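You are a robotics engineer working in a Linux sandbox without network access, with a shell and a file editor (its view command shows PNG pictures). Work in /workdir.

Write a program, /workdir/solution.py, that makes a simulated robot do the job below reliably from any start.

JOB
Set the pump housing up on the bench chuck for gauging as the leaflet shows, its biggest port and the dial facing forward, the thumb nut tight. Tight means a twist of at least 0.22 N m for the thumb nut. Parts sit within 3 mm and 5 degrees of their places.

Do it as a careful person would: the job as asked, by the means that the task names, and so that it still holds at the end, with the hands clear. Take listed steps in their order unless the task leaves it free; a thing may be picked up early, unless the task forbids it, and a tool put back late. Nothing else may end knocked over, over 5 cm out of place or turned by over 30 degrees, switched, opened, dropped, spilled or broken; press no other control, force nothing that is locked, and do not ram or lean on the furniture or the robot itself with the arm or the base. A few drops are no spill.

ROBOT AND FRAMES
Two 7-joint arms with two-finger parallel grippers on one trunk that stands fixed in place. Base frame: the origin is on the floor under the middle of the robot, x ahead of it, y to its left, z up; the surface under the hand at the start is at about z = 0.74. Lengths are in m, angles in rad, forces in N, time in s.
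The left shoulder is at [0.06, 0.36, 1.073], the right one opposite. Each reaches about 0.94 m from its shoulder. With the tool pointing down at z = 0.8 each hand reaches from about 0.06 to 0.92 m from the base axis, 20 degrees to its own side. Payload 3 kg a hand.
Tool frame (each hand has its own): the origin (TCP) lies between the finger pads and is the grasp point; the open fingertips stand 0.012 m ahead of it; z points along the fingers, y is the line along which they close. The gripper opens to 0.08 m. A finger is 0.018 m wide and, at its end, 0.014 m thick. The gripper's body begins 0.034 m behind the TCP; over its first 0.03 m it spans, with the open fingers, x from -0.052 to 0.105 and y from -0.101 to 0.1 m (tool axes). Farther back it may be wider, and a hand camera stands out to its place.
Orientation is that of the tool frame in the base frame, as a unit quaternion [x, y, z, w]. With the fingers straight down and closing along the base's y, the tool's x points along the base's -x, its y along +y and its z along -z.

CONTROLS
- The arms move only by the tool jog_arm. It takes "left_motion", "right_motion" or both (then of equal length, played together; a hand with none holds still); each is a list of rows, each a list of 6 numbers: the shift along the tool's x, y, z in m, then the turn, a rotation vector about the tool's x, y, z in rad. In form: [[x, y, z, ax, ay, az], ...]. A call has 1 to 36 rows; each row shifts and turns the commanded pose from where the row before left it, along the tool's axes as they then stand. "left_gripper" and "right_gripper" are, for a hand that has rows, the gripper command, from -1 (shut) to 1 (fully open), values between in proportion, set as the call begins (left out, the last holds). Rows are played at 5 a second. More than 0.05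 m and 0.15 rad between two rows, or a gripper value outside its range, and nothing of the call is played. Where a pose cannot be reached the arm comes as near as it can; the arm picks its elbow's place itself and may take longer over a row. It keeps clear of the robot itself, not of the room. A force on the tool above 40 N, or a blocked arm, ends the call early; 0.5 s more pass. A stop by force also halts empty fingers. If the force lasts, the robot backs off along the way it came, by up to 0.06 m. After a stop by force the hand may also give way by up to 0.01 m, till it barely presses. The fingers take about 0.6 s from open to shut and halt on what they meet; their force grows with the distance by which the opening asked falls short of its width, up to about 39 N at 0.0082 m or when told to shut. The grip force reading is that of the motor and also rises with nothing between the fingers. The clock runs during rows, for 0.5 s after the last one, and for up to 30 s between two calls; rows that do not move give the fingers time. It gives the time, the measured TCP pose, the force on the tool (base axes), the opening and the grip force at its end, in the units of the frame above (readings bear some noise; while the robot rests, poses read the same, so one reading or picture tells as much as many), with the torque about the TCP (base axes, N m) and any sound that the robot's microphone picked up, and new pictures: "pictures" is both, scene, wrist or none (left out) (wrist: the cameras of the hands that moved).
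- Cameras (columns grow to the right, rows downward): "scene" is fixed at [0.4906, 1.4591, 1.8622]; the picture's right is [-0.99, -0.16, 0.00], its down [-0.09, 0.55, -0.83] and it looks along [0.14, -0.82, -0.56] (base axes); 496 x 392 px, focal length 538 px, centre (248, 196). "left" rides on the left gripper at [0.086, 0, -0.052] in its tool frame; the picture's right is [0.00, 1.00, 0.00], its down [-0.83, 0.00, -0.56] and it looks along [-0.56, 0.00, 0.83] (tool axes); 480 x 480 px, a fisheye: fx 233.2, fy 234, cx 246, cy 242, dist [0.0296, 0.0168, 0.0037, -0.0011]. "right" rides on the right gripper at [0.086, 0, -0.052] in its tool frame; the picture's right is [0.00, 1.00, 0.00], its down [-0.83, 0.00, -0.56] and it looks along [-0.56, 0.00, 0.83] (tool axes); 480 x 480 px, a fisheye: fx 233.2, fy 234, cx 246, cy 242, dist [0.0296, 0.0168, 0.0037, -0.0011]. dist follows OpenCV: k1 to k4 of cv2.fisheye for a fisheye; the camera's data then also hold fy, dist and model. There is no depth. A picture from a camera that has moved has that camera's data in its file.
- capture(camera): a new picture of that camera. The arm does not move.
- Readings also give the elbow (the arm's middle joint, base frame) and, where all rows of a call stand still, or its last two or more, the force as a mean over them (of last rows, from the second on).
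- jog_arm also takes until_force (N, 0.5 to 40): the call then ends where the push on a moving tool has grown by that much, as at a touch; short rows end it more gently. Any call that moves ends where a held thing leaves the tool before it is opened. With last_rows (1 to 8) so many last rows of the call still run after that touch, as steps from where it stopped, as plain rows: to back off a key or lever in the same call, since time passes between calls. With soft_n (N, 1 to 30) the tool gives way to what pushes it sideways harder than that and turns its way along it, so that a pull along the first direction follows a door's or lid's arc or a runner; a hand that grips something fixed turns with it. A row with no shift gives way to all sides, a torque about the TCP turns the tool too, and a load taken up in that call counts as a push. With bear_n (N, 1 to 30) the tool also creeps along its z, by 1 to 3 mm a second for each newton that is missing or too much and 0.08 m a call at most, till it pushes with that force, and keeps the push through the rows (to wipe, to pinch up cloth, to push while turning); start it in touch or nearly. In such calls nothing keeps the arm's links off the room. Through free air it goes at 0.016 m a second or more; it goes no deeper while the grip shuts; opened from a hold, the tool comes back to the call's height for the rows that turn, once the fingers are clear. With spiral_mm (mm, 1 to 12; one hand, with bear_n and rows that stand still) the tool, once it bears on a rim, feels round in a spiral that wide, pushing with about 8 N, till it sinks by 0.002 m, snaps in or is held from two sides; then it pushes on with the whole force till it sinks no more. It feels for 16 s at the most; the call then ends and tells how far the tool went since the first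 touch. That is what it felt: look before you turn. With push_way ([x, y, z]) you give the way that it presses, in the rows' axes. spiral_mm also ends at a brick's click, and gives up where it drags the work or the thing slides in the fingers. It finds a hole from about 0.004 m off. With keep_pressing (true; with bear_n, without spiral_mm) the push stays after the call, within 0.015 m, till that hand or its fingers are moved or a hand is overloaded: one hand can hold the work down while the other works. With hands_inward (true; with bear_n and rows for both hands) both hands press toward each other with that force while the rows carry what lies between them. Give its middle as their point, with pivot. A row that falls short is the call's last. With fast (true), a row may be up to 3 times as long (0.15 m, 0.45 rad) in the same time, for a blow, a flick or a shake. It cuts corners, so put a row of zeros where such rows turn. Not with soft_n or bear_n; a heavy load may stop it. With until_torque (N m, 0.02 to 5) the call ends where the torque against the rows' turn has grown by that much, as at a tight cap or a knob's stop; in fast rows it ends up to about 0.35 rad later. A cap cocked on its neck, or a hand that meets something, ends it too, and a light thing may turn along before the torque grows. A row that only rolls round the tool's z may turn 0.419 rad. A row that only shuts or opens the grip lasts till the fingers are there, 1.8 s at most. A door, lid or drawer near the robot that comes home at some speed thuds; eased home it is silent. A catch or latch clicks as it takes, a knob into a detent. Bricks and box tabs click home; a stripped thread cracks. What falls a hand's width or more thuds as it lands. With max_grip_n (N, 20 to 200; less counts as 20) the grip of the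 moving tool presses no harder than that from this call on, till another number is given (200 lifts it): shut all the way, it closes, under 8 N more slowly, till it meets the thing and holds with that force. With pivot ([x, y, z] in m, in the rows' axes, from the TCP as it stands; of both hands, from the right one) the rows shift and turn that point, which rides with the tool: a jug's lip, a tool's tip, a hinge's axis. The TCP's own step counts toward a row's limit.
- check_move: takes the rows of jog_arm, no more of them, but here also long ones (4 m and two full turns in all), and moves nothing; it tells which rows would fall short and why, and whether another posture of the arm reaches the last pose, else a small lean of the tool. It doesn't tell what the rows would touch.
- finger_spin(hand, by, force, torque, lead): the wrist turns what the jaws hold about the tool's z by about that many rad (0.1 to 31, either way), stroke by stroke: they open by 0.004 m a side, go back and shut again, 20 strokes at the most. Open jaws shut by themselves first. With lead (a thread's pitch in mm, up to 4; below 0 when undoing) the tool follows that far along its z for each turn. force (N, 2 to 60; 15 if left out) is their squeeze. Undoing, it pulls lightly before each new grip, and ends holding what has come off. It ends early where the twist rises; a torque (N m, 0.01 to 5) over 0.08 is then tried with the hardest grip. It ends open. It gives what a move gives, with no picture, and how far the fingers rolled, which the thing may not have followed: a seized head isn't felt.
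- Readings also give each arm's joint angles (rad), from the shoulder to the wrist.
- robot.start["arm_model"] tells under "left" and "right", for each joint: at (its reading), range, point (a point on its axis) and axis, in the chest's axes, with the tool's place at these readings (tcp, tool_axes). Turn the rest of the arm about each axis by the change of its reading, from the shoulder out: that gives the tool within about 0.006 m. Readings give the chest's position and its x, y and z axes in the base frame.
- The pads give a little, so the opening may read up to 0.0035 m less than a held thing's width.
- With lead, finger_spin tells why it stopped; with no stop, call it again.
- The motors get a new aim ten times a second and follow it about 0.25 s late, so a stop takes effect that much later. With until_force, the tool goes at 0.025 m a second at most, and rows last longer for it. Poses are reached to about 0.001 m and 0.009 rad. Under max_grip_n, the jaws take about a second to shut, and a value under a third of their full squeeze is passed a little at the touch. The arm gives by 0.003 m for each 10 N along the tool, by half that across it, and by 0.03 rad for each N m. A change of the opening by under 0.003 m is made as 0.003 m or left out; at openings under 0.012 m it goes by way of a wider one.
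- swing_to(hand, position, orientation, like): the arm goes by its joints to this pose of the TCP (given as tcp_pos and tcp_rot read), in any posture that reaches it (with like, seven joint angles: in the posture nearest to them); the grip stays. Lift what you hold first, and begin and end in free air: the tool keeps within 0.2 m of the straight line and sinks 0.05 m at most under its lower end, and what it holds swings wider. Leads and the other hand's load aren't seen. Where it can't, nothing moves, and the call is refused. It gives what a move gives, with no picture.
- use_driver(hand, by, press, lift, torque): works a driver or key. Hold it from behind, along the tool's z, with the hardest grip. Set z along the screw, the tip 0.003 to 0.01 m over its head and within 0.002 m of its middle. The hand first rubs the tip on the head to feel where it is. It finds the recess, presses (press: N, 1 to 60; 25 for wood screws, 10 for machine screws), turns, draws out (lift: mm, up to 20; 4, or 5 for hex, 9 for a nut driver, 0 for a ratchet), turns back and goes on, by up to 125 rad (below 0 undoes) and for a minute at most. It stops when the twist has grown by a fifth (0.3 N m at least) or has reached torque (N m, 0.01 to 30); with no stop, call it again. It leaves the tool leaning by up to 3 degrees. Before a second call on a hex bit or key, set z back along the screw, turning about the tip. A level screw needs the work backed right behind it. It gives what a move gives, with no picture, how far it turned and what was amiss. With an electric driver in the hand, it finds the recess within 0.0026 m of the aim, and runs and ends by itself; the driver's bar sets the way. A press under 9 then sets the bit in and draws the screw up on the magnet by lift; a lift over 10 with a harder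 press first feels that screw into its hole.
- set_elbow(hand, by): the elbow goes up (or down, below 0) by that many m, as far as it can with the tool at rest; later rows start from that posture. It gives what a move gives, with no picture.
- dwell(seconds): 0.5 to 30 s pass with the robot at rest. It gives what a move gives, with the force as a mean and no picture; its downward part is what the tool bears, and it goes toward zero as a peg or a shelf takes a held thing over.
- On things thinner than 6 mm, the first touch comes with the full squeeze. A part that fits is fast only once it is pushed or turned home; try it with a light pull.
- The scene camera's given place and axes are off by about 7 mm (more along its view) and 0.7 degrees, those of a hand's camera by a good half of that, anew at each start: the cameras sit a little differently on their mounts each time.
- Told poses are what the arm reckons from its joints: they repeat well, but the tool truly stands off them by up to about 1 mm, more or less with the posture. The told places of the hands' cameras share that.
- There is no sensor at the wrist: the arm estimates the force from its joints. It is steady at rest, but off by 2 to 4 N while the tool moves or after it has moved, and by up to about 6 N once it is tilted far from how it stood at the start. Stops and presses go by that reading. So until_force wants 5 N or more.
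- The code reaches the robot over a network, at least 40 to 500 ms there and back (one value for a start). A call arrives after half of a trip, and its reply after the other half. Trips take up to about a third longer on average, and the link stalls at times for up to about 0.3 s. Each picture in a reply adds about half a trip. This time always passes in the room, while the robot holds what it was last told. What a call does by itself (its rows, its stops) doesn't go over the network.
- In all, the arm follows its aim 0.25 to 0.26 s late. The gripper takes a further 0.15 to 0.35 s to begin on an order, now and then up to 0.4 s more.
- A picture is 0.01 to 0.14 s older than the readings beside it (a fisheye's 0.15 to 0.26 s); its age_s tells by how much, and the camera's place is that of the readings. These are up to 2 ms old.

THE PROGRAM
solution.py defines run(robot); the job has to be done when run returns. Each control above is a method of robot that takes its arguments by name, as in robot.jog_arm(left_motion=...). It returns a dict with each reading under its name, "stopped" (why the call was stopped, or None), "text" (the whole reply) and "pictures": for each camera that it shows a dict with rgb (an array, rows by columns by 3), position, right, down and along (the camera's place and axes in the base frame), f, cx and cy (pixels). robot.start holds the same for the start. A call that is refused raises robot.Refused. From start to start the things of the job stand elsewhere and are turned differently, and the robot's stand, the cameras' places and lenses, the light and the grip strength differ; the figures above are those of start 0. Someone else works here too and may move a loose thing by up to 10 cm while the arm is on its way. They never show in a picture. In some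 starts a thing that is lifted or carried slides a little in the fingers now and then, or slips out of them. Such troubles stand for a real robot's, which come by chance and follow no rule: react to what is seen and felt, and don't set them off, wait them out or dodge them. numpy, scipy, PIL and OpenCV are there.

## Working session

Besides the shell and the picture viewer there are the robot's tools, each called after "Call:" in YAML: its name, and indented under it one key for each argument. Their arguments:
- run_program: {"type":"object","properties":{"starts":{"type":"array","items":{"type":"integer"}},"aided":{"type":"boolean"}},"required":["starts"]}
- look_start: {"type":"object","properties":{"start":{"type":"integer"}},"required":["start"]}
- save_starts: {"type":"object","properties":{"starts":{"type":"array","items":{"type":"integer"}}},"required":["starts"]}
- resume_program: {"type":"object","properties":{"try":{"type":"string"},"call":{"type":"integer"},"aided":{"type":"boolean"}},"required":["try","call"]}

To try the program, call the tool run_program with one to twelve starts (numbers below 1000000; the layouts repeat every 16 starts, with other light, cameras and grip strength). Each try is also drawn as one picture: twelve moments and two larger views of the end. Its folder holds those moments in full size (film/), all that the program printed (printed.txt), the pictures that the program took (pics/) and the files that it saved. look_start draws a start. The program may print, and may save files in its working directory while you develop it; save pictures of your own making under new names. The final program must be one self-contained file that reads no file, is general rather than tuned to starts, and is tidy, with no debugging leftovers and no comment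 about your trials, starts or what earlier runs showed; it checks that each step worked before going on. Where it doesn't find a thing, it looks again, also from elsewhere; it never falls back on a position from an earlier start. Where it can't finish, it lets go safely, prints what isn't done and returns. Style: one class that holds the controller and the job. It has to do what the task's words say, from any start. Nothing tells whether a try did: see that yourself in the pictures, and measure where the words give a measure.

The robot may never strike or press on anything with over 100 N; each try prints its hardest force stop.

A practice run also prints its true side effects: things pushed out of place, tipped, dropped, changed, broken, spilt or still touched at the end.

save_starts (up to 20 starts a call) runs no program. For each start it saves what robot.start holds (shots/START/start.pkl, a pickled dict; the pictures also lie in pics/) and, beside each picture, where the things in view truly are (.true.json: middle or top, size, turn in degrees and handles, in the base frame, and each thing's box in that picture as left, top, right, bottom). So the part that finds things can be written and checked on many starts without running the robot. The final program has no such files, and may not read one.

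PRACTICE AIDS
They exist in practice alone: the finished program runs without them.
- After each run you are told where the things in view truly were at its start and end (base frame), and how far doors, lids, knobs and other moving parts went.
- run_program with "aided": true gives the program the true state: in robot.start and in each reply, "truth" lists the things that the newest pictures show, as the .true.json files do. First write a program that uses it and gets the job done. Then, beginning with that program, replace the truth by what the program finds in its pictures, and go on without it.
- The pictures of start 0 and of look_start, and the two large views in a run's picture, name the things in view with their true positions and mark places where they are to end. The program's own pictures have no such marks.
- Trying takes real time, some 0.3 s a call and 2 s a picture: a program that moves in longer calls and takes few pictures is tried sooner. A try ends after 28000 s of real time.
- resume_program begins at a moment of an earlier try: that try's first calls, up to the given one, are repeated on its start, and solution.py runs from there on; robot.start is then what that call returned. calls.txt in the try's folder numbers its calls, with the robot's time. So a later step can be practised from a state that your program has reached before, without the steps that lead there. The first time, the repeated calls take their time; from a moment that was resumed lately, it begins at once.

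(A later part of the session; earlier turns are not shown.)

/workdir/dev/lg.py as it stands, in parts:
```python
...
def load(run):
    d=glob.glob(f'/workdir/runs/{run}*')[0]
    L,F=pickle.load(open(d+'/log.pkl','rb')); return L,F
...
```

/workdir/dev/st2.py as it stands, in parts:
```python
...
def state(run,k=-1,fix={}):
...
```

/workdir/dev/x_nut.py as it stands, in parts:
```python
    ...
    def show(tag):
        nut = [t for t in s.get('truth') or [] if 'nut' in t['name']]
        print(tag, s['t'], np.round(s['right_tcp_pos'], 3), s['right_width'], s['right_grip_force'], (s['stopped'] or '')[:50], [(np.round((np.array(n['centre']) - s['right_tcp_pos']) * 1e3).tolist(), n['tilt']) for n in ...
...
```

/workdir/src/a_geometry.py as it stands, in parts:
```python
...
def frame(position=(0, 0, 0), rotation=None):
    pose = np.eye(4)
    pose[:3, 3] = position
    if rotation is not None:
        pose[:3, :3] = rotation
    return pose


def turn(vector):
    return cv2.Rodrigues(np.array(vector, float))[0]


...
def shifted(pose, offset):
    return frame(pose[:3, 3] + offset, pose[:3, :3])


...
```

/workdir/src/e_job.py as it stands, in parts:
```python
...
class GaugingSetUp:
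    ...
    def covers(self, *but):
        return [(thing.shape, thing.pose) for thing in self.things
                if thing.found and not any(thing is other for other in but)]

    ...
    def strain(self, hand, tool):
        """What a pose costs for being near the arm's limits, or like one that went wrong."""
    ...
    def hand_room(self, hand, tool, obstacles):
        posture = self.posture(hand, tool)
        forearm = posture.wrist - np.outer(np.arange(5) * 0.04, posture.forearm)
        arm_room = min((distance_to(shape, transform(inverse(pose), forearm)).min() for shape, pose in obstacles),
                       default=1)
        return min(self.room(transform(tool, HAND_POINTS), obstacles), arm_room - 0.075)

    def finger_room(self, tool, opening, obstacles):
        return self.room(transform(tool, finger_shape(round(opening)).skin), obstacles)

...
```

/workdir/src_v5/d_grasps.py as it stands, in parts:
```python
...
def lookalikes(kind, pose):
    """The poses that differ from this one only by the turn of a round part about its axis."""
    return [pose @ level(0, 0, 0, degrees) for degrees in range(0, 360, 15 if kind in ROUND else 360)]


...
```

```bash
cd /workdir/dev; cat st2.py; cat > t10.py <<'P'
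from st2 import *
import collections
L,F=load('029_start105'); job=state('029_start105',len(L)-1); nut=job.the('nut')
nut.pose=frame((0.8318,-0.2124,0.7676),turn(X*np.pi)); nut.found=True; job.slack=0.003
print([(t.kind,show(t.pose)) for t in job.things if t.kind in('rest','dial','arm','chuck')])
obs=job.covers(nut); names=[t.kind for t in job.things if t.found and t is not nut]
res=[]
for st in lookalikes('nut',nut.pose):
    for g in ALL_GRASPS['nut']:
        T=st@g.pose
        if T[2,2]>-0.3 or (g.hull@st[2,:3]).min()+st[2,3]<job.bench-0.003: continue
        f=job.finger_room(T,g.opening,obs)
        if f<-0.004: continue
        b=[min(job.hand_room('right',a,[o]) for a in (T,T@frame(Z*-0.025),shifted(T,Z*0.03))) for o in obs]
        res.append((min(b),f,names[int(np.argmin(b))],job.strain('right',T),job.strain('left',T),show(T,True)))
res.sort(key=lambda r:-r[0])
for r in res[:10]: print('%.4f %.4f'%r[:2],*r[2:])
print([r for r in res if r[3]<np.inf or r[4]<np.inf][:4])
P
python3 t10.py
```

```text
from lg import *
def state(run,k=-1,fix={}):
    L,F=load(run); e=L[k]; job=job_for(int(run.split('start')[1])%16)
    for kind,P in e['things']:
        th=[t for t in job.every(kind) if not t.found][0]; th.pose=P.copy(); th.found=True
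    job.bench=job.the('chuck').pose[2,3]; job.hand=e['hand']; job.nut_tight=True
    for kind in ORDER:
        for t in job.every(kind):
            if t.found and not t.seated and kind==job.next_kind():
                if np.linalg.norm(job.misfit(t,job.seats(kind))[1])<3: t.seated=True
    job.outline=OUTLINE
    return job
def why(job,hand,thing,g,pose,rise):
    tool=pose@g.pose; raised=shifted(tool,Z*rise*MM); ob=job.covers(thing); backed=tool@frame(Z*-0.025)
    if tool[2,2]>-0.15: return 'up'
    p=job.posture(hand,tool); q=job.posture(hand,raised)
    if min(p.spare_reach,q.spare_reach)<0.008: return 'reach'
    if min(p.spare_roll,q.spare_roll)<0.04: return 'roll'
    if min(p.bend,q.bend)<0.15: return 'bend'
    if min(job.finger_room(a,g.opening,ob) for a in (tool,backed))<0.0015: return 'finger'
    if min(job.hand_room(hand,a,ob) for a in (tool,backed,raised))<0.004: return 'body'
    return 'ok'
def census(job,thing,grasps,pose,rise):
    import collections
    return {h:dict(collections.Counter(why(job,h,thing,g,pose,rise) for g in grasps)) for h in HANDS}
if __name__=='__main__':
    job=state('016_start38')
    th=[t for t in job.every('jaw') if not t.seated and t.pose[2,3]<0.76][0]
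    for t in job.every('jaw'):
        if t is not th and not t.seated: t.pose=job.misfit(t,job.seats('jaw'))[0]; t.seated=True
    print(show(th.pose),[t.seated for t in job.every('jaw')],len(GRASPS['jaw']),len(job.spots))
    print('pick',census(job,th,GRASPS['jaw'],th.pose,30)); print('seat',census(job,th,GRASPS['jaw'],job.seats('jaw')[0],20))
    job=state('016_start45'); th=job.the('nut'); th.pose=shifted(lying('nut',-Z,job.bench,[0])[0],(0.5174,-0.326,0)); th.found=True
    G=ALL_GRASPS['nut']; print('nut',len(G),census(job,th,G,th.pose,30))
    print(sorted({round(np.degrees(np.arccos(-g.pose[2,2]))) for g in G}))
    print(sorted({round(np.degrees(np.arccos(-(th.pose@g.pose)[2,2]))) for g in G if why(job,'right',th,g,th.pose,30)=='ok'}))
    for goals in job.layings(th): print(len(goals),show(goals[0]),goals[0][2,:3],job.plan([th],G,goals,20) is not None)
    job=state('016_start37'); th=[t for t in job.every('jaw') if not t.found][0]
    th.pose=shifted(lying('jaw',Y,job.bench,[0])[0],(0,0,0)); 
    for up in (Y,-Y):
      for d in range(0,360,3):
        P=lying('jaw',up,job.bench,[d])[0]
        if abs((_y:=np.degrees(np.arctan2(P[1,0],P[0,0])))+99)<1.5 and P[0,2]<0: th.pose=shifted(P,(0.65,0.075,0))
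    th.found=True; print(show(th.pose),th.pose[:3,2])
    G=ALL_GRASPS['jaw']; print('jaw',len(G),census(job,th,G,th.pose,30))
    for goals in job.layings(th): print(len(goals),show(goals[0]),goals[0][2,:3],job.plan([th],G,goals,20) is not None)
[('chuck', '(760 20 739 yaw -0)'), ('arm', '(760 -77 965 yaw 90)'), ('dial', '(855 -260 824 yaw 21)'), ('rest', '(856 -260 740 yaw 21)')]
-0.0000 -0.0036 dial 0.6049707797654671 inf (0.83 -0.21 cam -90 z[0.00 -0.09])
-0.0000 -0.0036 dial 0.6049707797654671 inf (0.83 -0.21 cam -90 z[0.00 -0.09])
-0.0003 -0.0039 dial 0.6168748692023343 inf (0.83 -0.21 cam -90 z[0.00 -0.09])
-0.0003 -0.0039 dial 0.6168748692023343 inf (0.83 -0.21 cam -90 z[0.00 -0.09])
-0.0005 -0.0034 rest 0.6301366623033968 inf (0.83 -0.21 cam -90 z[0.00 -0.09])
-0.0005 -0.0034 rest 0.6301366623033968 inf (0.83 -0.21 cam -90 z[0.00 -0.09])
-0.0010 -0.0039 dial 0.6291511093310012 inf (0.83 -0.21 cam -90 z[0.00 -0.09])
-0.0010 -0.0039 dial 0.6291511093310012 inf (0.83 -0.21 cam -90 z[0.00 -0.09])
-0.0014 -0.0039 dial inf inf (0.83 -0.21 cam -90 z[0.00 -0.17])
-0.0014 -0.0039 dial inf inf (0.83 -0.21 cam -90 z[0.00 -0.17])
[(np.float64(-4.99419456284414e-05), np.float64(-0.0036196530299323626), 'dial', np.float64(0.6049707797654671), inf, '(0.83 -0.21 cam -90 z[0.00 -0.09])'), (np.float64(-4.99419456284414e-05), np.float64(-0.0036196530299323626), 'dial', np.float64(0.6049707797654671), inf, '(0.83 -0.21 cam -90 z[0.00 -0.09])'), (np.float64(-0.0002650000426439453), np.float64(-0.0038558005881023927), 'dial', np.float64(0.6168748692023343), inf, '(0.83 -0.21 cam -90 z[0.00 -0.09])'), (np.float64(-0.0002650000426439453), np.float64(-0.0038558005881023927), 'dial', np.float64(0.6168748692023343), inf, '(0.83 -0.21 cam -90 z[0.00 -0.09])')]
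```

```bash
cd /workdir; ls; ls src dev; wc -l src/*; cat dev/build.py
```

```text
dev
pics
runs
shots
solution.py
src
src_v1
src_v2
src_v3
src_v4
src_v5
start0
dev:
b1.py
b2.py
b3.py
base.py
brief.sh
build.py
cam.py
col.py
dial.pkl
e1.py
e2.py
e3.py
e4.py
e5.py
ed.py
edge.py
found0.pkl
found16.pkl
g1.py
g2.py
g3.py
g4.py
g5.py
g6.py
hous.pkl
jt.py
lg.py
m1.py
m2.py
m3.py
m4.py
m5.py
m6.py
mkres.py
mkres2.py
o1.txt
o2.txt
p1.py
p2.py
p3.py
p4.py
p5.py
p6.py
p7.py
p8.py
par.pkl
par2.pkl
pf.py
slips.py
st.py
st2.py
sum.sh
sv.py
t1.py
t10.py
t2.py
t3.py
t4.py
t5.py
t6.py
t7.py
t8.py
t9.py
v1.py
v2.py
v3.py
v4.py
v5.py
v6.py
v7.py
x_go.py
x_lay.py
x_nut.py
x_res.py
x_show.py
x_show2.py

src:
a_geometry.py
b_models.py
c_vision.py
d_grasps.py
e_job.py
z_dev.py
  179 src/a_geometry.py
  148 src/b_models.py
  331 src/c_vision.py
  122 src/d_grasps.py
  966 src/e_job.py
   51 src/z_dev.py
 1797 total
import sys,glob,re
parts=sorted(glob.glob('/workdir/src/[a-y]_*.py'))
s=''.join(open(p).read() for p in parts)
if 'final' in sys.argv: s=''.join(l for l in s.splitlines(True) if not l.rstrip().endswith('# DEV'))
else: s+=open('/workdir/src/z_dev.py').read()
for p in sys.argv[1:]:
    if p.endswith('.py'): s+=open(p).read()
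open('/workdir/solution.py','w').write(s); compile(s,'solution','exec'); print(len(s.splitlines()),'lines')
```

```bash
cd /workdir; python3 dev/build.py final; cat src/a_geometry.py src/b_models.py src/d_grasps.py
```

```text
1720 lines
"""Sets a pump housing up on a bench chuck for gauging.

The parts are found by fitting edge models to the pictures of the hand cameras. Each part is
picked up, lined up with its seat in one picture that shows both, pressed home and checked.
"""
from functools import lru_cache
from itertools import compress, product, takewhile
from types import SimpleNamespace

import cv2
import numpy as np
from numpy.lib.stride_tricks import sliding_window_view
from scipy.optimize import least_squares
from scipy.spatial import ConvexHull
from scipy.spatial.transform import Rotation

MM = 0.001
DEGREE = np.pi / 180
X, Y, Z = np.eye(3)


# ---------------------------------------------------------------- frames

def unit(vector):
    vector = np.asarray(vector, float)
    return vector / (np.linalg.norm(vector, axis=-1, keepdims=True) + 1e-12)


def frame(position=(0, 0, 0), rotation=None):
    pose = np.eye(4)
    pose[:3, 3] = position
    if rotation is not None:
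        pose[:3, :3] = rotation
    return pose


def turn(vector):
    return cv2.Rodrigues(np.array(vector, float))[0]


def turn_vector(rotation):
    return Rotation.from_matrix(rotation[:3, :3]).as_rotvec()


def twist(step):
    return frame(step[:3], turn(step[3:]))


def inverse(pose):
    return frame(-pose[:3, :3].T @ pose[:3, 3], pose[:3, :3].T)


def transform(pose, points):
    return np.asarray(points) @ pose[:3, :3].T + pose[:3, 3]


def shifted(pose, offset):
    return frame(pose[:3, 3] + offset, pose[:3, :3])


def level(x, y, z, degrees=0):
    return frame((x, y, z), turn(Z * degrees * DEGREE))


def axes_along(z, y):
    """The rotation whose z is as given and whose y is as near to the given one as can be."""
    z = unit(z)
    x = unit(np.cross(y, z))
    return np.column_stack([x, np.cross(z, x), z])


def swing(start, end):
    """The shortest turn that takes one direction to another, as a rotation vector."""
    axis = np.cross(start, end)
    return unit(axis) * np.arctan2(np.linalg.norm(axis), start @ end)


def gap(first, second):
    """The distance and the angle between two poses."""
    return (np.linalg.norm(first[:3, 3] - second[:3, 3]),
            np.linalg.norm(turn_vector(first[:3, :3].T @ second[:3, :3])))


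# ---------------------------------------------------------------- shapes (drawn in mm)
# An edge point is a row: place, direction, the way to its darker side (or zeros), and the
# signed radius of the rod whose outline it stands for (or zero).

def edge_rows(places, directions, dark=0.0, radius=0.0):
    ones = np.ones_like(places)
    return np.hstack([places * MM, directions * ones, dark * ones, radius * MM * ones[:, :1]])


def line(start, end, count, dark=0.0, trim=0.15, radius=0.0):
    start, end = np.array(start, float), np.array(end, float)
    places = start + np.linspace(trim, 1 - trim, count)[:, None] * (end - start)
    return edge_rows(places, unit(end - start), dark, radius)


def rod(start, end, radius, count):
    return np.vstack([line(start, end, count, trim=0, radius=side * radius) for side in (1, -1)])


def ring(centre, radius, count, dark=0, span=(0, 360), axes=np.eye(3)):
    """A circle; dark is 1 where it is darker outside and -1 where it is darker inside."""
    angles = (span[0] + (np.arange(count) + 0.5) / count * (span[1] - span[0])) * DEGREE
    outward = np.outer(np.cos(angles), axes[:, 0]) + np.outer(np.sin(angles), axes[:, 1])
    return edge_rows(centre + radius * outward, np.cross(axes[:, 2], outward), dark * outward)


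def outline(corners, z, counts, dark=0, trim=0.15):
    """The sides of a level polygon whose corners run counter-clockwise."""
    points = [np.array([*corner, z], float) for corner in corners]
    return np.vstack([line(a, b, count, dark * np.cross(unit(b - a), Z), trim)
                      for a, b, count in zip(points, points[1:] + points[:1], counts)])


def rectangle(x0, x1, y0, y1, degrees=0):
    return np.array([[x0, y0], [x1, y0], [x1, y1], [x0, y1]]) @ turn(Z * degrees * DEGREE)[:2, :2].T


def polar(radius, degrees, z):
    return np.array([radius * np.cos(degrees * DEGREE), radius * np.sin(degrees * DEGREE), z])


def prism(corners, low, high):
    return np.array([[*corner, z] for corner in corners for z in (low, high)], float)


def box(x0, x1, y0, y1, low, high):
    return prism(rectangle(x0, x1, y0, y1), low, high)


def cylinder(start, end, radius, sides=12):
    axes = axes_along(np.subtract(end, start), (0.3, 0.9, 0.1))
    rim = np.array([axes @ polar(radius, 360 * k / sides, 0) for k in range(sides)])
    return np.vstack([rim + start, rim + end])


def skin_points(hull, spacing):
    points = []
    for corners in hull.points[hull.simplices]:
        count = int(2 * np.linalg.norm(corners - corners[[1, 2, 0]], axis=1).max() / spacing) + 1
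        a, b = np.tril_indices(count + 1)
        points.append(np.column_stack([count - a, a - b, b]) @ corners / count)
    points = np.vstack(points)
    kept = np.unique(np.round(points / spacing), axis=0, return_index=True)[1]
    return np.vstack([hull.points[hull.vertices], points[kept]])


def make_shape(solids, edges=(), colours=(), spacing=8):
    """A body made of convex solids, each given by its corners, with the edges that it shows."""
    hulls = [ConvexHull(corners * MM) for corners in solids]
    planes = [np.unique(hull.equations.round(6) + 0.0, axis=0) for hull in hulls]
    corners = np.vstack(solids) * MM
    centre = (corners.min(0) + corners.max(0)) / 2
    return SimpleNamespace(
        planes=np.vstack(planes), starts=np.cumsum([0] + [len(group) for group in planes[:-1]]),
        skin=np.vstack([skin_points(hull, spacing * MM) for hull in hulls]),
        edges=np.vstack(edges) if len(edges) else None, colours=colours, centre=centre, sights={},
        radius=np.linalg.norm(corners - centre, axis=1).max())


def distance_to(shape, points):
    """A lower bound on how far points, in the shape's frame, are from it."""
    heights = points @ shape.planes[:, :3].T + shape.planes[:, 3]
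    return np.maximum.reduceat(heights, shape.starts, axis=-1).min(-1)


def screened(shape, points, eye, grow):
    """Which points, in the shape's frame, it hides from the eye if it is so much thicker."""
    normals = shape.planes[:, :3].T
    height = points @ normals + (shape.planes[:, 3] - grow)
    slope = (eye - points) @ normals
    crossing = -height / np.where(np.abs(slope) < 1e-12, 1e-12, slope)
    enters = np.maximum.reduceat(np.where(slope < 0, crossing, 0), shape.starts, axis=-1)
    leaves = np.minimum.reduceat(np.where(slope < 0, 1, crossing), shape.starts, axis=-1)
    return (np.maximum(enters, 0) < np.minimum(leaves, 1)).any(-1)


# ---------------------------------------------------------------- the things of the job and the hand (mm, degrees)

PLATE_TOP, CHUCK_TOP, JAW_SEAT, JAW_TOP = 15.3, 73.5, 37.0, 16.3
POST_Y, POST_SHOULDER = -97.0, 225.5
HOUSING_FLOOR, HOUSING_TOP = 34.0, 88.0
ARM_TOP, ARM_REACH = 14.1, 97.0
REST_TOP, DIAL_OVER_SEAT, NUT_THREAD = 50.0, 34.3, 7.5
SLOTS = (-60, 60, 180)
FEET = (-124.2, -14.4, 97.4)
FACING = axes_along(X, Y)


def chuck_shape():
    """The chuck with its plate and post; the origin lies on the bench under its middle."""
    plate = rectangle(-83.7, 83.7, -129.4, 89.0)
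    square = rectangle(-6, 6, POST_Y - 6, POST_Y + 6)
    post = [np.array([0, POST_Y, POST_SHOULDER + z]) for z in (-POST_SHOULDER, -40, -4, 0, 15, 26, 29)]
    solids = [prism(plate, 0, PLATE_TOP), cylinder((0, 0, 0), Z * 28.8, 74.2, 20),
              cylinder((0, 0, 0), Z * CHUCK_TOP, 53.4, 20), cylinder(post[0], post[3], 12.9),
              cylinder(post[0], post[0] + Z * 30, 18), cylinder(post[3], post[6], 3.9, 8),
              prism(square, POST_SHOULDER, POST_SHOULDER + 11.4)]
    edges = [outline(plate, PLATE_TOP, (12,) * 4), ring(Z * 28.8, 74.2, 36), ring(Z * CHUCK_TOP, 53.4, 40),
             rod(post[1], post[2], 12.9, 6), ring(post[3], 12.8, 24), rod(post[4], post[5], 3.95, 5),
             ring(post[6], 3.0, 8), outline(square, POST_SHOULDER, (3,) * 4, trim=0.25)]
    edges += [ring((x, y, 16.9), 7.83, 10, -1) for x in (-70, 70) for y in (-115, 75)]
    for slot in SLOTS:
        edges.append(outline(rectangle(12.15, 52, -10.65, 10.65, slot), CHUCK_TOP, (12, 0, 12, 8), -1))
        edges.append(ring(polar(-41, slot, CHUCK_TOP), 5.05, 8))
        solids += [cylinder(polar(radius, slot, CHUCK_TOP), polar(radius, slot, CHUCK_TOP + 10), 3.2, 6)
                   for radius in (JAW_SEAT - 9, JAW_SEAT + 9)]
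    return make_shape(solids, edges, ['grey'], 12)


def jaw_shape():
    """A top jaw; the origin lies under it between the holes and x points to the nose."""
    body = [(-18, -10.3), (25.85, -10.3), (31.8, 0), (25.85, 10.3), (-18, 10.3)]
    nose = [polar(-17.4, angle, 0)[:2] + (JAW_SEAT, 0) for angle in range(-30, 31, 15)]
    nose += [(28.5, -2.5), (28.5, 2.5)]
    edges = [outline(body, z, (10, 3, 3, 10, 6)) for z in (0, JAW_TOP)]
    edges += [line((*corner, 0), (*corner, JAW_TOP), 3, trim=0.25) for corner in body]
    edges += [ring((x, 0, z), 3.7, 14, -1) for x in (-9, 9) for z in (0, JAW_TOP)]
    edges += [outline(nose, 28.2, (2,) * 7, trim=0.25)]
    edges += [line((*nose[k], JAW_TOP), (*nose[k], 28.2), 3, trim=0.25) for k in (0, 4)]
    return make_shape([prism(body, 0, JAW_TOP), prism(nose, JAW_TOP, 28.2)], edges, ['grey'], 5)


def housing_shape():
    """The pump housing; the origin lies under its bore and the biggest port faces -x."""
    holes = (-164.5, -132.5, -67.5, 22.6, 107.5)
    top = Z * HOUSING_TOP
    solids = [np.vstack([prism(rectangle(36.9, 45.3, -12, 12, angle), 46, HOUSING_TOP),
                         prism(rectangle(36.9, 40.2, -10.7, 10.7, angle), 12, 13)]) for angle in range(0, 360, 30)]
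    solids += [cylinder((0, 0, 0), Z * 12, 29.1), cylinder(Z * 12, Z * HOUSING_FLOOR, 41),
               prism(rectangle(44, 59, -14, 14, 85), 45, 78), prism(rectangle(44, 53, -11, 11, 127), 42, 76)]
    edges = [ring(top, 36.8, 48), ring(Z * HOUSING_FLOOR, 18.8, 16), ring(Z * HOUSING_FLOOR, 36.2, 20),
             ring(Z * 0, 29.1, 24), ring(Z * 0, 18.8, 20), ring(Z * 12, 41.9, 24), rod(Z * 52, Z * 84, 47.5, 3)]
    for angle, following in zip(holes, holes[1:] + (holes[0] + 360,)):
        edges.append(ring(polar(44.5, angle, HOUSING_TOP), 1.95, 10, -1))
        edges.append(ring(polar(44.5, angle, HOUSING_TOP), 6.0, 5, span=(angle - 45, angle + 45)))
        if following - angle > 40:
            edges.append(ring(top, 47.15, int(following - angle) // 7, span=(angle + 13, following - 13)))
    for angle in FEET:
        foot = polar(47.25, angle, 0)
        solids.append(cylinder(foot, foot + Z * 35, 12.65, 8))
        edges += [ring(foot, 12.65, 12), ring(foot, 3.85, 8, -1), rod(foot + Z * 4, foot + Z * 31, 12.65, 3)]
    for angle, z, out, radius in ((179.6, 55.2, 63.1, 18.2), (-100.4, 59.8, 63.3, 16.5), (-9.8, 50.8, 59.4, 11.5),
                                  (-150.2, 39.8, 59.4, 10.9), (172.1, 22, 52.5, 8.4), (151, 75.2, 57.4, 7.1)):
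        mouth, outward = polar(out, angle, z), polar(1, angle, 0)
        solids.append(cylinder(polar(42, angle, z), mouth, radius, 8))
        edges.append(ring(mouth, radius, int(radius), axes=axes_along(outward, Z)))
        if radius > 15:
            edges += [ring(mouth, 10.9, 8, axes=axes_along(outward, Z)),
                      rod(mouth - 9 * outward, mouth - 2 * outward, radius, 2)]
    return make_shape(solids, edges, ['grey'], 10)


def disc_shape():
    return make_shape([cylinder((0, 0, 0), Z * 17.2, 36.1, 20), cylinder((0, 0, 0), Z * 69.5, 11.75)],
                      [ring(Z * 17.2, 36.15, 40), ring(Z * 1.7, 36.1, 32), rod(Z * 6, Z * 14, 36.15, 3),
                       ring(Z * 18.3, 11.85, 16), ring(Z * 69.5, 11.6, 16), rod(Z * 23, Z * 66, 11.8, 10)], ['red'])


def arm_shape():
    """The gauge arm; the origin lies under the square hole and x points to the round one."""
    bar = rectangle(-14.9, 111.4, -12.9, 12.9)
    edges = [outline(bar, z, (20, 5, 20, 5), trim=0.1) for z in (0, ARM_TOP)]
    edges += [outline(rectangle(-7.55, 7.55, -7.55, 7.55), ARM_TOP, (8,) * 4, 1),
              ring((ARM_REACH, 0, ARM_TOP), 4.0, 12)]
    edges += [line((*corner, 0), (*corner, ARM_TOP), 2, trim=0.3) for corner in bar]
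    return make_shape([prism(bar, 0, ARM_TOP)], edges, ['blue'])


def nut_shape():
    return make_shape([cylinder(Z * 12.9, Z * 28.1, 16.4, 16), cylinder((0, 0, 0), Z * 13, 10.3)],
                      [ring(Z * 28.1, 4.45, 12), ring(Z * 28.1, 16.4, 36), ring(Z * 12.9, 16.4, 24),
                       rod(Z * 15, Z * 26, 16.8, 4), ring(Z * 0, 10.3, 20), ring(Z * 0, 4.4, 10),
                       ring(Z * 12.8, 10.4, 14), rod(Z * 2, Z * 11, 10.3, 3)], ['black', 'yellow'], 5)


def dial_shape(stem_only=False):
    """The dial gauge; the origin lies on the stem's axis in the middle and the face looks along -x."""
    solids = [np.vstack([cylinder(X * -12.1, X * -5.5, 26, 20), cylinder(X * -11.2, X * -5.5, 27.8, 20)]),
              np.vstack([cylinder(X * -5.5, X * 9, 27, 20), cylinder(X * -5.5, X * 10.9, 25, 20)]),
              cylinder(Z * -53.6, Z * 34.4, 3.8, 8), cylinder(Z * -DIAL_OVER_SEAT, Z * -20, 7.3, 8),
              cylinder(Z * -79, Z * -20, 1.9, 6)]
    edges = [ring(X * x, radius, count, dark, axes=FACING) for x, radius, count, dark in (
        (-12.1, 25.27, 48, 1), (-11.2, 28.4, 30, -1), (-5.4, 27.1, 30, 0), (9, 27.05, 24, 0), (10.9, 25.05, 30, 0))]
    edges += [rod(X * -2, X * 7, 27.05, 2), ring(Z * 34.4, 3.95, 8), ring(Z * -DIAL_OVER_SEAT, 7.4, 8)]
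    stem = [rod(Z * -36, Z * -52, 3.9, 6), rod(Z * -57, Z * -76, 2, 6)]
    return make_shape(solids, stem if stem_only else edges + stem, ['grey'], 6)


def rest_shape():
    block = rectangle(-30, 30, -35, 35)
    edges = [outline(block, z, (8,) * 4) for z in (0, REST_TOP)]
    edges += [line((*corner, 0), (*corner, REST_TOP), 5) for corner in block]
    return make_shape([prism(block, 0, REST_TOP)], edges, ['yellow'], 10)


def leaflet_shape():
    """The leaflet's stand; the origin lies under the middle of its front edge."""
    face = [(0, -210, 0), (0, 210, 0), (140, 210, 262), (140, -210, 262)]
    edges = [line(face[k], face[(k + 1) % 4], count, trim=0.04) for k, count in enumerate((40, 20, 20, 20))]
    return make_shape([np.array(face + [(200, -210, 0), (200, 210, 0)], float)], edges, ['grey'], 40)


@lru_cache(maxsize=None)
def finger_shape(opening):
    """Both fingers, opened by so many mm, in the tool's frame."""
    tip = box(-9.5, 9.5, 0, 14, -8, 12)
    shank = np.vstack([box(-10.5, 10.5, 5, 15, -8, -7), box(-10.5, 10.5, 5, 27, -36, -24)])
    return make_shape([(corners + Y * opening / 2) * (1, side, 1) for corners in (tip, shank)
                       for side in (1, -1)], spacing=6)


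SHAPES = dict(chuck=chuck_shape(), jaw=jaw_shape(), housing=housing_shape(), disc=disc_shape(),
              arm=arm_shape(), nut=nut_shape(), dial=dial_shape(), rest=rest_shape(),
              leaflet=leaflet_shape())
STEM = dial_shape(stem_only=True)
GRIPPER = make_shape([np.vstack([box(-21, 21, -101, 101, -35, -34), box(-32, 32, -103, 101, -105, -80)]),
                      box(-53, -26, -18, 18, -78, -36)], spacing=10)
WRIST = make_shape([box(70, 107, -15, 15, -82, -43), cylinder((25, 0, -92), (75, 0, -72), 7, 6),
                    cylinder(Z * -105, Z * -265, 47), box(-42, 42, 25, 90, -146, -105),
                    box(-8, 8, -98, -40, -126, -105)], spacing=12)
HAND_POINTS = np.vstack([GRIPPER.skin, WRIST.skin])
HAND_HULL = np.vstack([HAND_POINTS[ConvexHull(HAND_POINTS).vertices], box(-9.5, 9.5, -14, 14, -8, 12) * MM])


# ---------------------------------------------------------------- ways to hold and to lay the parts

ALL_ROUND = range(-180, 180, 5)
# For each way that a part can lie, the direction in its own frame that then points up.
UPS = dict(jaw=[Z, X, Y, -Y, (0.3, 0, -0.95)], disc=[Z, X, (0.9, 0, -0.43)], arm=[Z, Y, X],
           nut=[Z, X, (0.9, 0, 0.43), -Z], dial=[Z, -X, X, (0, 0.96, 0.29), (0, -0.96, 0.29)],
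           rest=[Z], leaflet=[Z], chuck=[Z],
           housing=[Z, -Z, *(unit(polar(1, angle, rise)) for angle, rise in (
               (-144, 0.13), (-49, 0.06), (130, 0.04), (111, 0.42), (40, -0.04), (9, 0.48), (-95, 0), (-34, 0.39),
               (0, 0), (171, 0), (75, 0.14)))])
ROUND = ('disc', 'nut')


def lying(kind, up, height, turns):
    """The poses, one for each turn, of a part that lies over the origin with this side up."""
    shape = SHAPES[kind]
    rotation = axes_along(up, Y if abs(up[1]) < 0.5 else X).T
    offset = -(rotation @ shape.centre) * (1, 1, 0) - Z * (shape.skin @ rotation[2]).min()
    if up[2] == 1:
        offset = Z * (REST_TOP + DIAL_OVER_SEAT) * MM * (kind == 'dial')
    return [level(0, 0, height, degrees) @ frame(offset, rotation) for degrees in turns]


def uprightness(pose):
    """1 for a part that stands upright, 0 for one on its side and -1 for one upside down."""
    return round(pose[2, 2])


def tips_home(kind, up):
    """Whether a part that is let go somewhat tilted still comes to lie with this side up."""
    return kind in ROUND or (kind == 'jaw' and up[0] == 0)


def settled(kind, pose, height):
    """The pose into which a part tips when it is let go on the bench."""
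    pose, up = max(product(lookalikes(kind, pose), UPS[kind]), key=lambda pair: pair[0][2, :3] @ unit(pair[1]))
    rotation = turn(swing(pose[:3, :3] @ unit(up), Z)) @ pose[:3, :3]
    place = transform(pose, SHAPES[kind].centre) - rotation @ SHAPES[kind].centre
    return frame((*place[:2], lying(kind, up, height, [0])[0][2, 3]), rotation)


def lookalikes(kind, pose):
    """The poses that differ from this one only by the turn of a round part about its axis."""
    return [pose @ level(0, 0, 0, degrees) for degrees in range(0, 360, 15 if kind in ROUND else 360)]


def pinches(point, closing, width, leans, backs=(0,), toward=-Z, cost=0.0, room=7):
    """Tool poses, in a part's frame, that close across a point along an axis. The fingers lean
    about that axis, stand back from the point and open by room to each side; all in mm."""
    grasps = []
    for lean in leans:
        along = turn(closing * lean * DEGREE) @ toward
        for back in backs:
            for side in (1, -1):
                pose = frame((np.array(point) - back * along) * MM, axes_along(along, side * closing))
                grasps.append(SimpleNamespace(pose=pose, width=width, opening=min(80, round(width + 2 * room)),
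                                              cost=cost + 0.03 * (back - backs[0]), hull=transform(pose, HAND_HULL)))
    return grasps


def fitting_grasps():
    """The grasps with which parts are put on their seats."""
    grasps = {kind: [] for kind in ('jaw', 'housing', 'disc', 'arm', 'nut', 'dial')}
    for x, cost in ((5, 0), (-6, 0.4), (15, 0.4)):
        for room, extra in ((7, 0), (3.5, 0.3)):
            grasps['jaw'] += pinches((x, 0, 11), Y, 20.6, range(-60, 61, 10), (3.5, 6.5), cost=cost + extra, room=room)
    for angle, cost in ((45, 0), (55, 0.05), (-35, 0), (-45, 0.05), (-10, 0.1), (125, 0.2)):
        grasps['housing'] += pinches(polar(42, angle, 78), polar(1, angle, 0), 11.5, range(-20, 21, 10),
                                     cost=cost, room=5.5)
    grasps['disc'] += pinches(Z * 60, Y, 23.1, range(-40, 41, 10))
    grasps['nut'] += pinches(Z * 21, Y, 33, (0,))
    for x, cost in ((35, 0), (50, 0.2), (22, 0.2), (70, 0.5), (90, 0.8)):
        grasps['arm'] += pinches((x, 0, 11), Y, 25.8, range(-30, 31, 10), (3.5, 6.5), cost=cost)
    for tilt in (0, -15, 15, -30, 30):
        roll = turn(X * tilt * DEGREE)
        grasps['dial'] += pinches((0, 0, 0), roll @ Y, 56, range(-80, 81, 10), (0, 4, 8), roll @ -Z, abs(tilt) / 60)
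    grasps['dial'] += pinches((0, 0, 0), X, 23, range(-70, 71, 10), (3,), cost=0.8)
    return grasps


def turning_grasps():
    """Further grasps, with which parts are only turned over or moved to a free place."""
    grasps = {kind: [] for kind in GRASPS}
    for x in (-8, 6, 18):
        grasps['jaw'] += pinches((x, 0, 8), Y, 20.6, ALL_ROUND[::2], (6, 10), room=4)
        grasps['jaw'] += pinches((min(x, 8), 0, 8), Z, JAW_TOP, ALL_ROUND[::2], (4, 9), toward=X, room=4)
        for askew in (turn(X * degrees * DEGREE) for degrees in (-10, 10)):
            grasps['jaw'] += pinches((x, 0, 8), askew @ Y, 22, range(-30, 31, 10), (10,), askew @ -Z, 0.5, 4)
    grasps['jaw'] += pinches((6.9, 0, 8), X, 49.8, ALL_ROUND, (5, 8, 11), cost=0.3, room=5)
    for angle in range(0, 360, 10):
        grasps['housing'] += pinches(polar(42, angle, 80), polar(1, angle, 0), 11.5, range(-50, 51, 10), room=5.5)
    for angle in FEET:
        grasps['housing'] += pinches(polar(50, angle, 10), polar(1, angle + 90, 0), 25.3, range(-70, 71, 10), (0, 3), Z)
    for z in (58, 40):
        grasps['disc'] += pinches(Z * z, Y, 23.1, range(-130, 131, 10), (0, 5))
    for z in (20.5, 15):
        grasps['nut'] += pinches(Z * z, Y, 33, ALL_ROUND, (1, 4, 7), room=5)
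    grasps['nut'] += pinches(Z * 14, Z, 28.1, range(-45, 46, 5), (1, 4), -X, 0.3, 5)
    for angle, toward in product(range(0, 180, 15), (X, -X)):
        across = turn(X * angle * DEGREE) @ Y
        grasps['dial'] += pinches((0, 0, 0), across, 55, range(-45, 46, 15), (5, 10), toward, room=5)
    grasps['dial'] += pinches((0, 0, 0), X, 23, ALL_ROUND[::2], (3, 10), cost=0.3)
    for x in (0, 48, 96):
        grasps['arm'] += pinches((x, 0, 7), Y, 25.8, ALL_ROUND[::2], (3, 7.5, 10))
        grasps['arm'] += pinches((x, 0, 7), Z, ARM_TOP, ALL_ROUND[::2], (3, 6), toward=X)
    return grasps


def workable(grasps):
    """Only the grasps in which the open hand comes on without touching the part."""
    def clear(shape, grasp):
        fingers = transform(grasp.pose, finger_shape(grasp.opening).skin)
        return (distance_to(GRIPPER, transform(inverse(grasp.pose), shape.skin)).min() > 3 * MM
                and all(distance_to(shape, fingers - back * MM * grasp.pose[:3, 2]).min() > MM for back in (0, 12)))

    return {kind: [grasp for grasp in options if clear(SHAPES[kind], grasp)] for kind, options in grasps.items()}


GRASPS = workable(fitting_grasps())
ALL_GRASPS = {kind: GRASPS[kind] + more for kind, more in workable(turning_grasps()).items()}
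```

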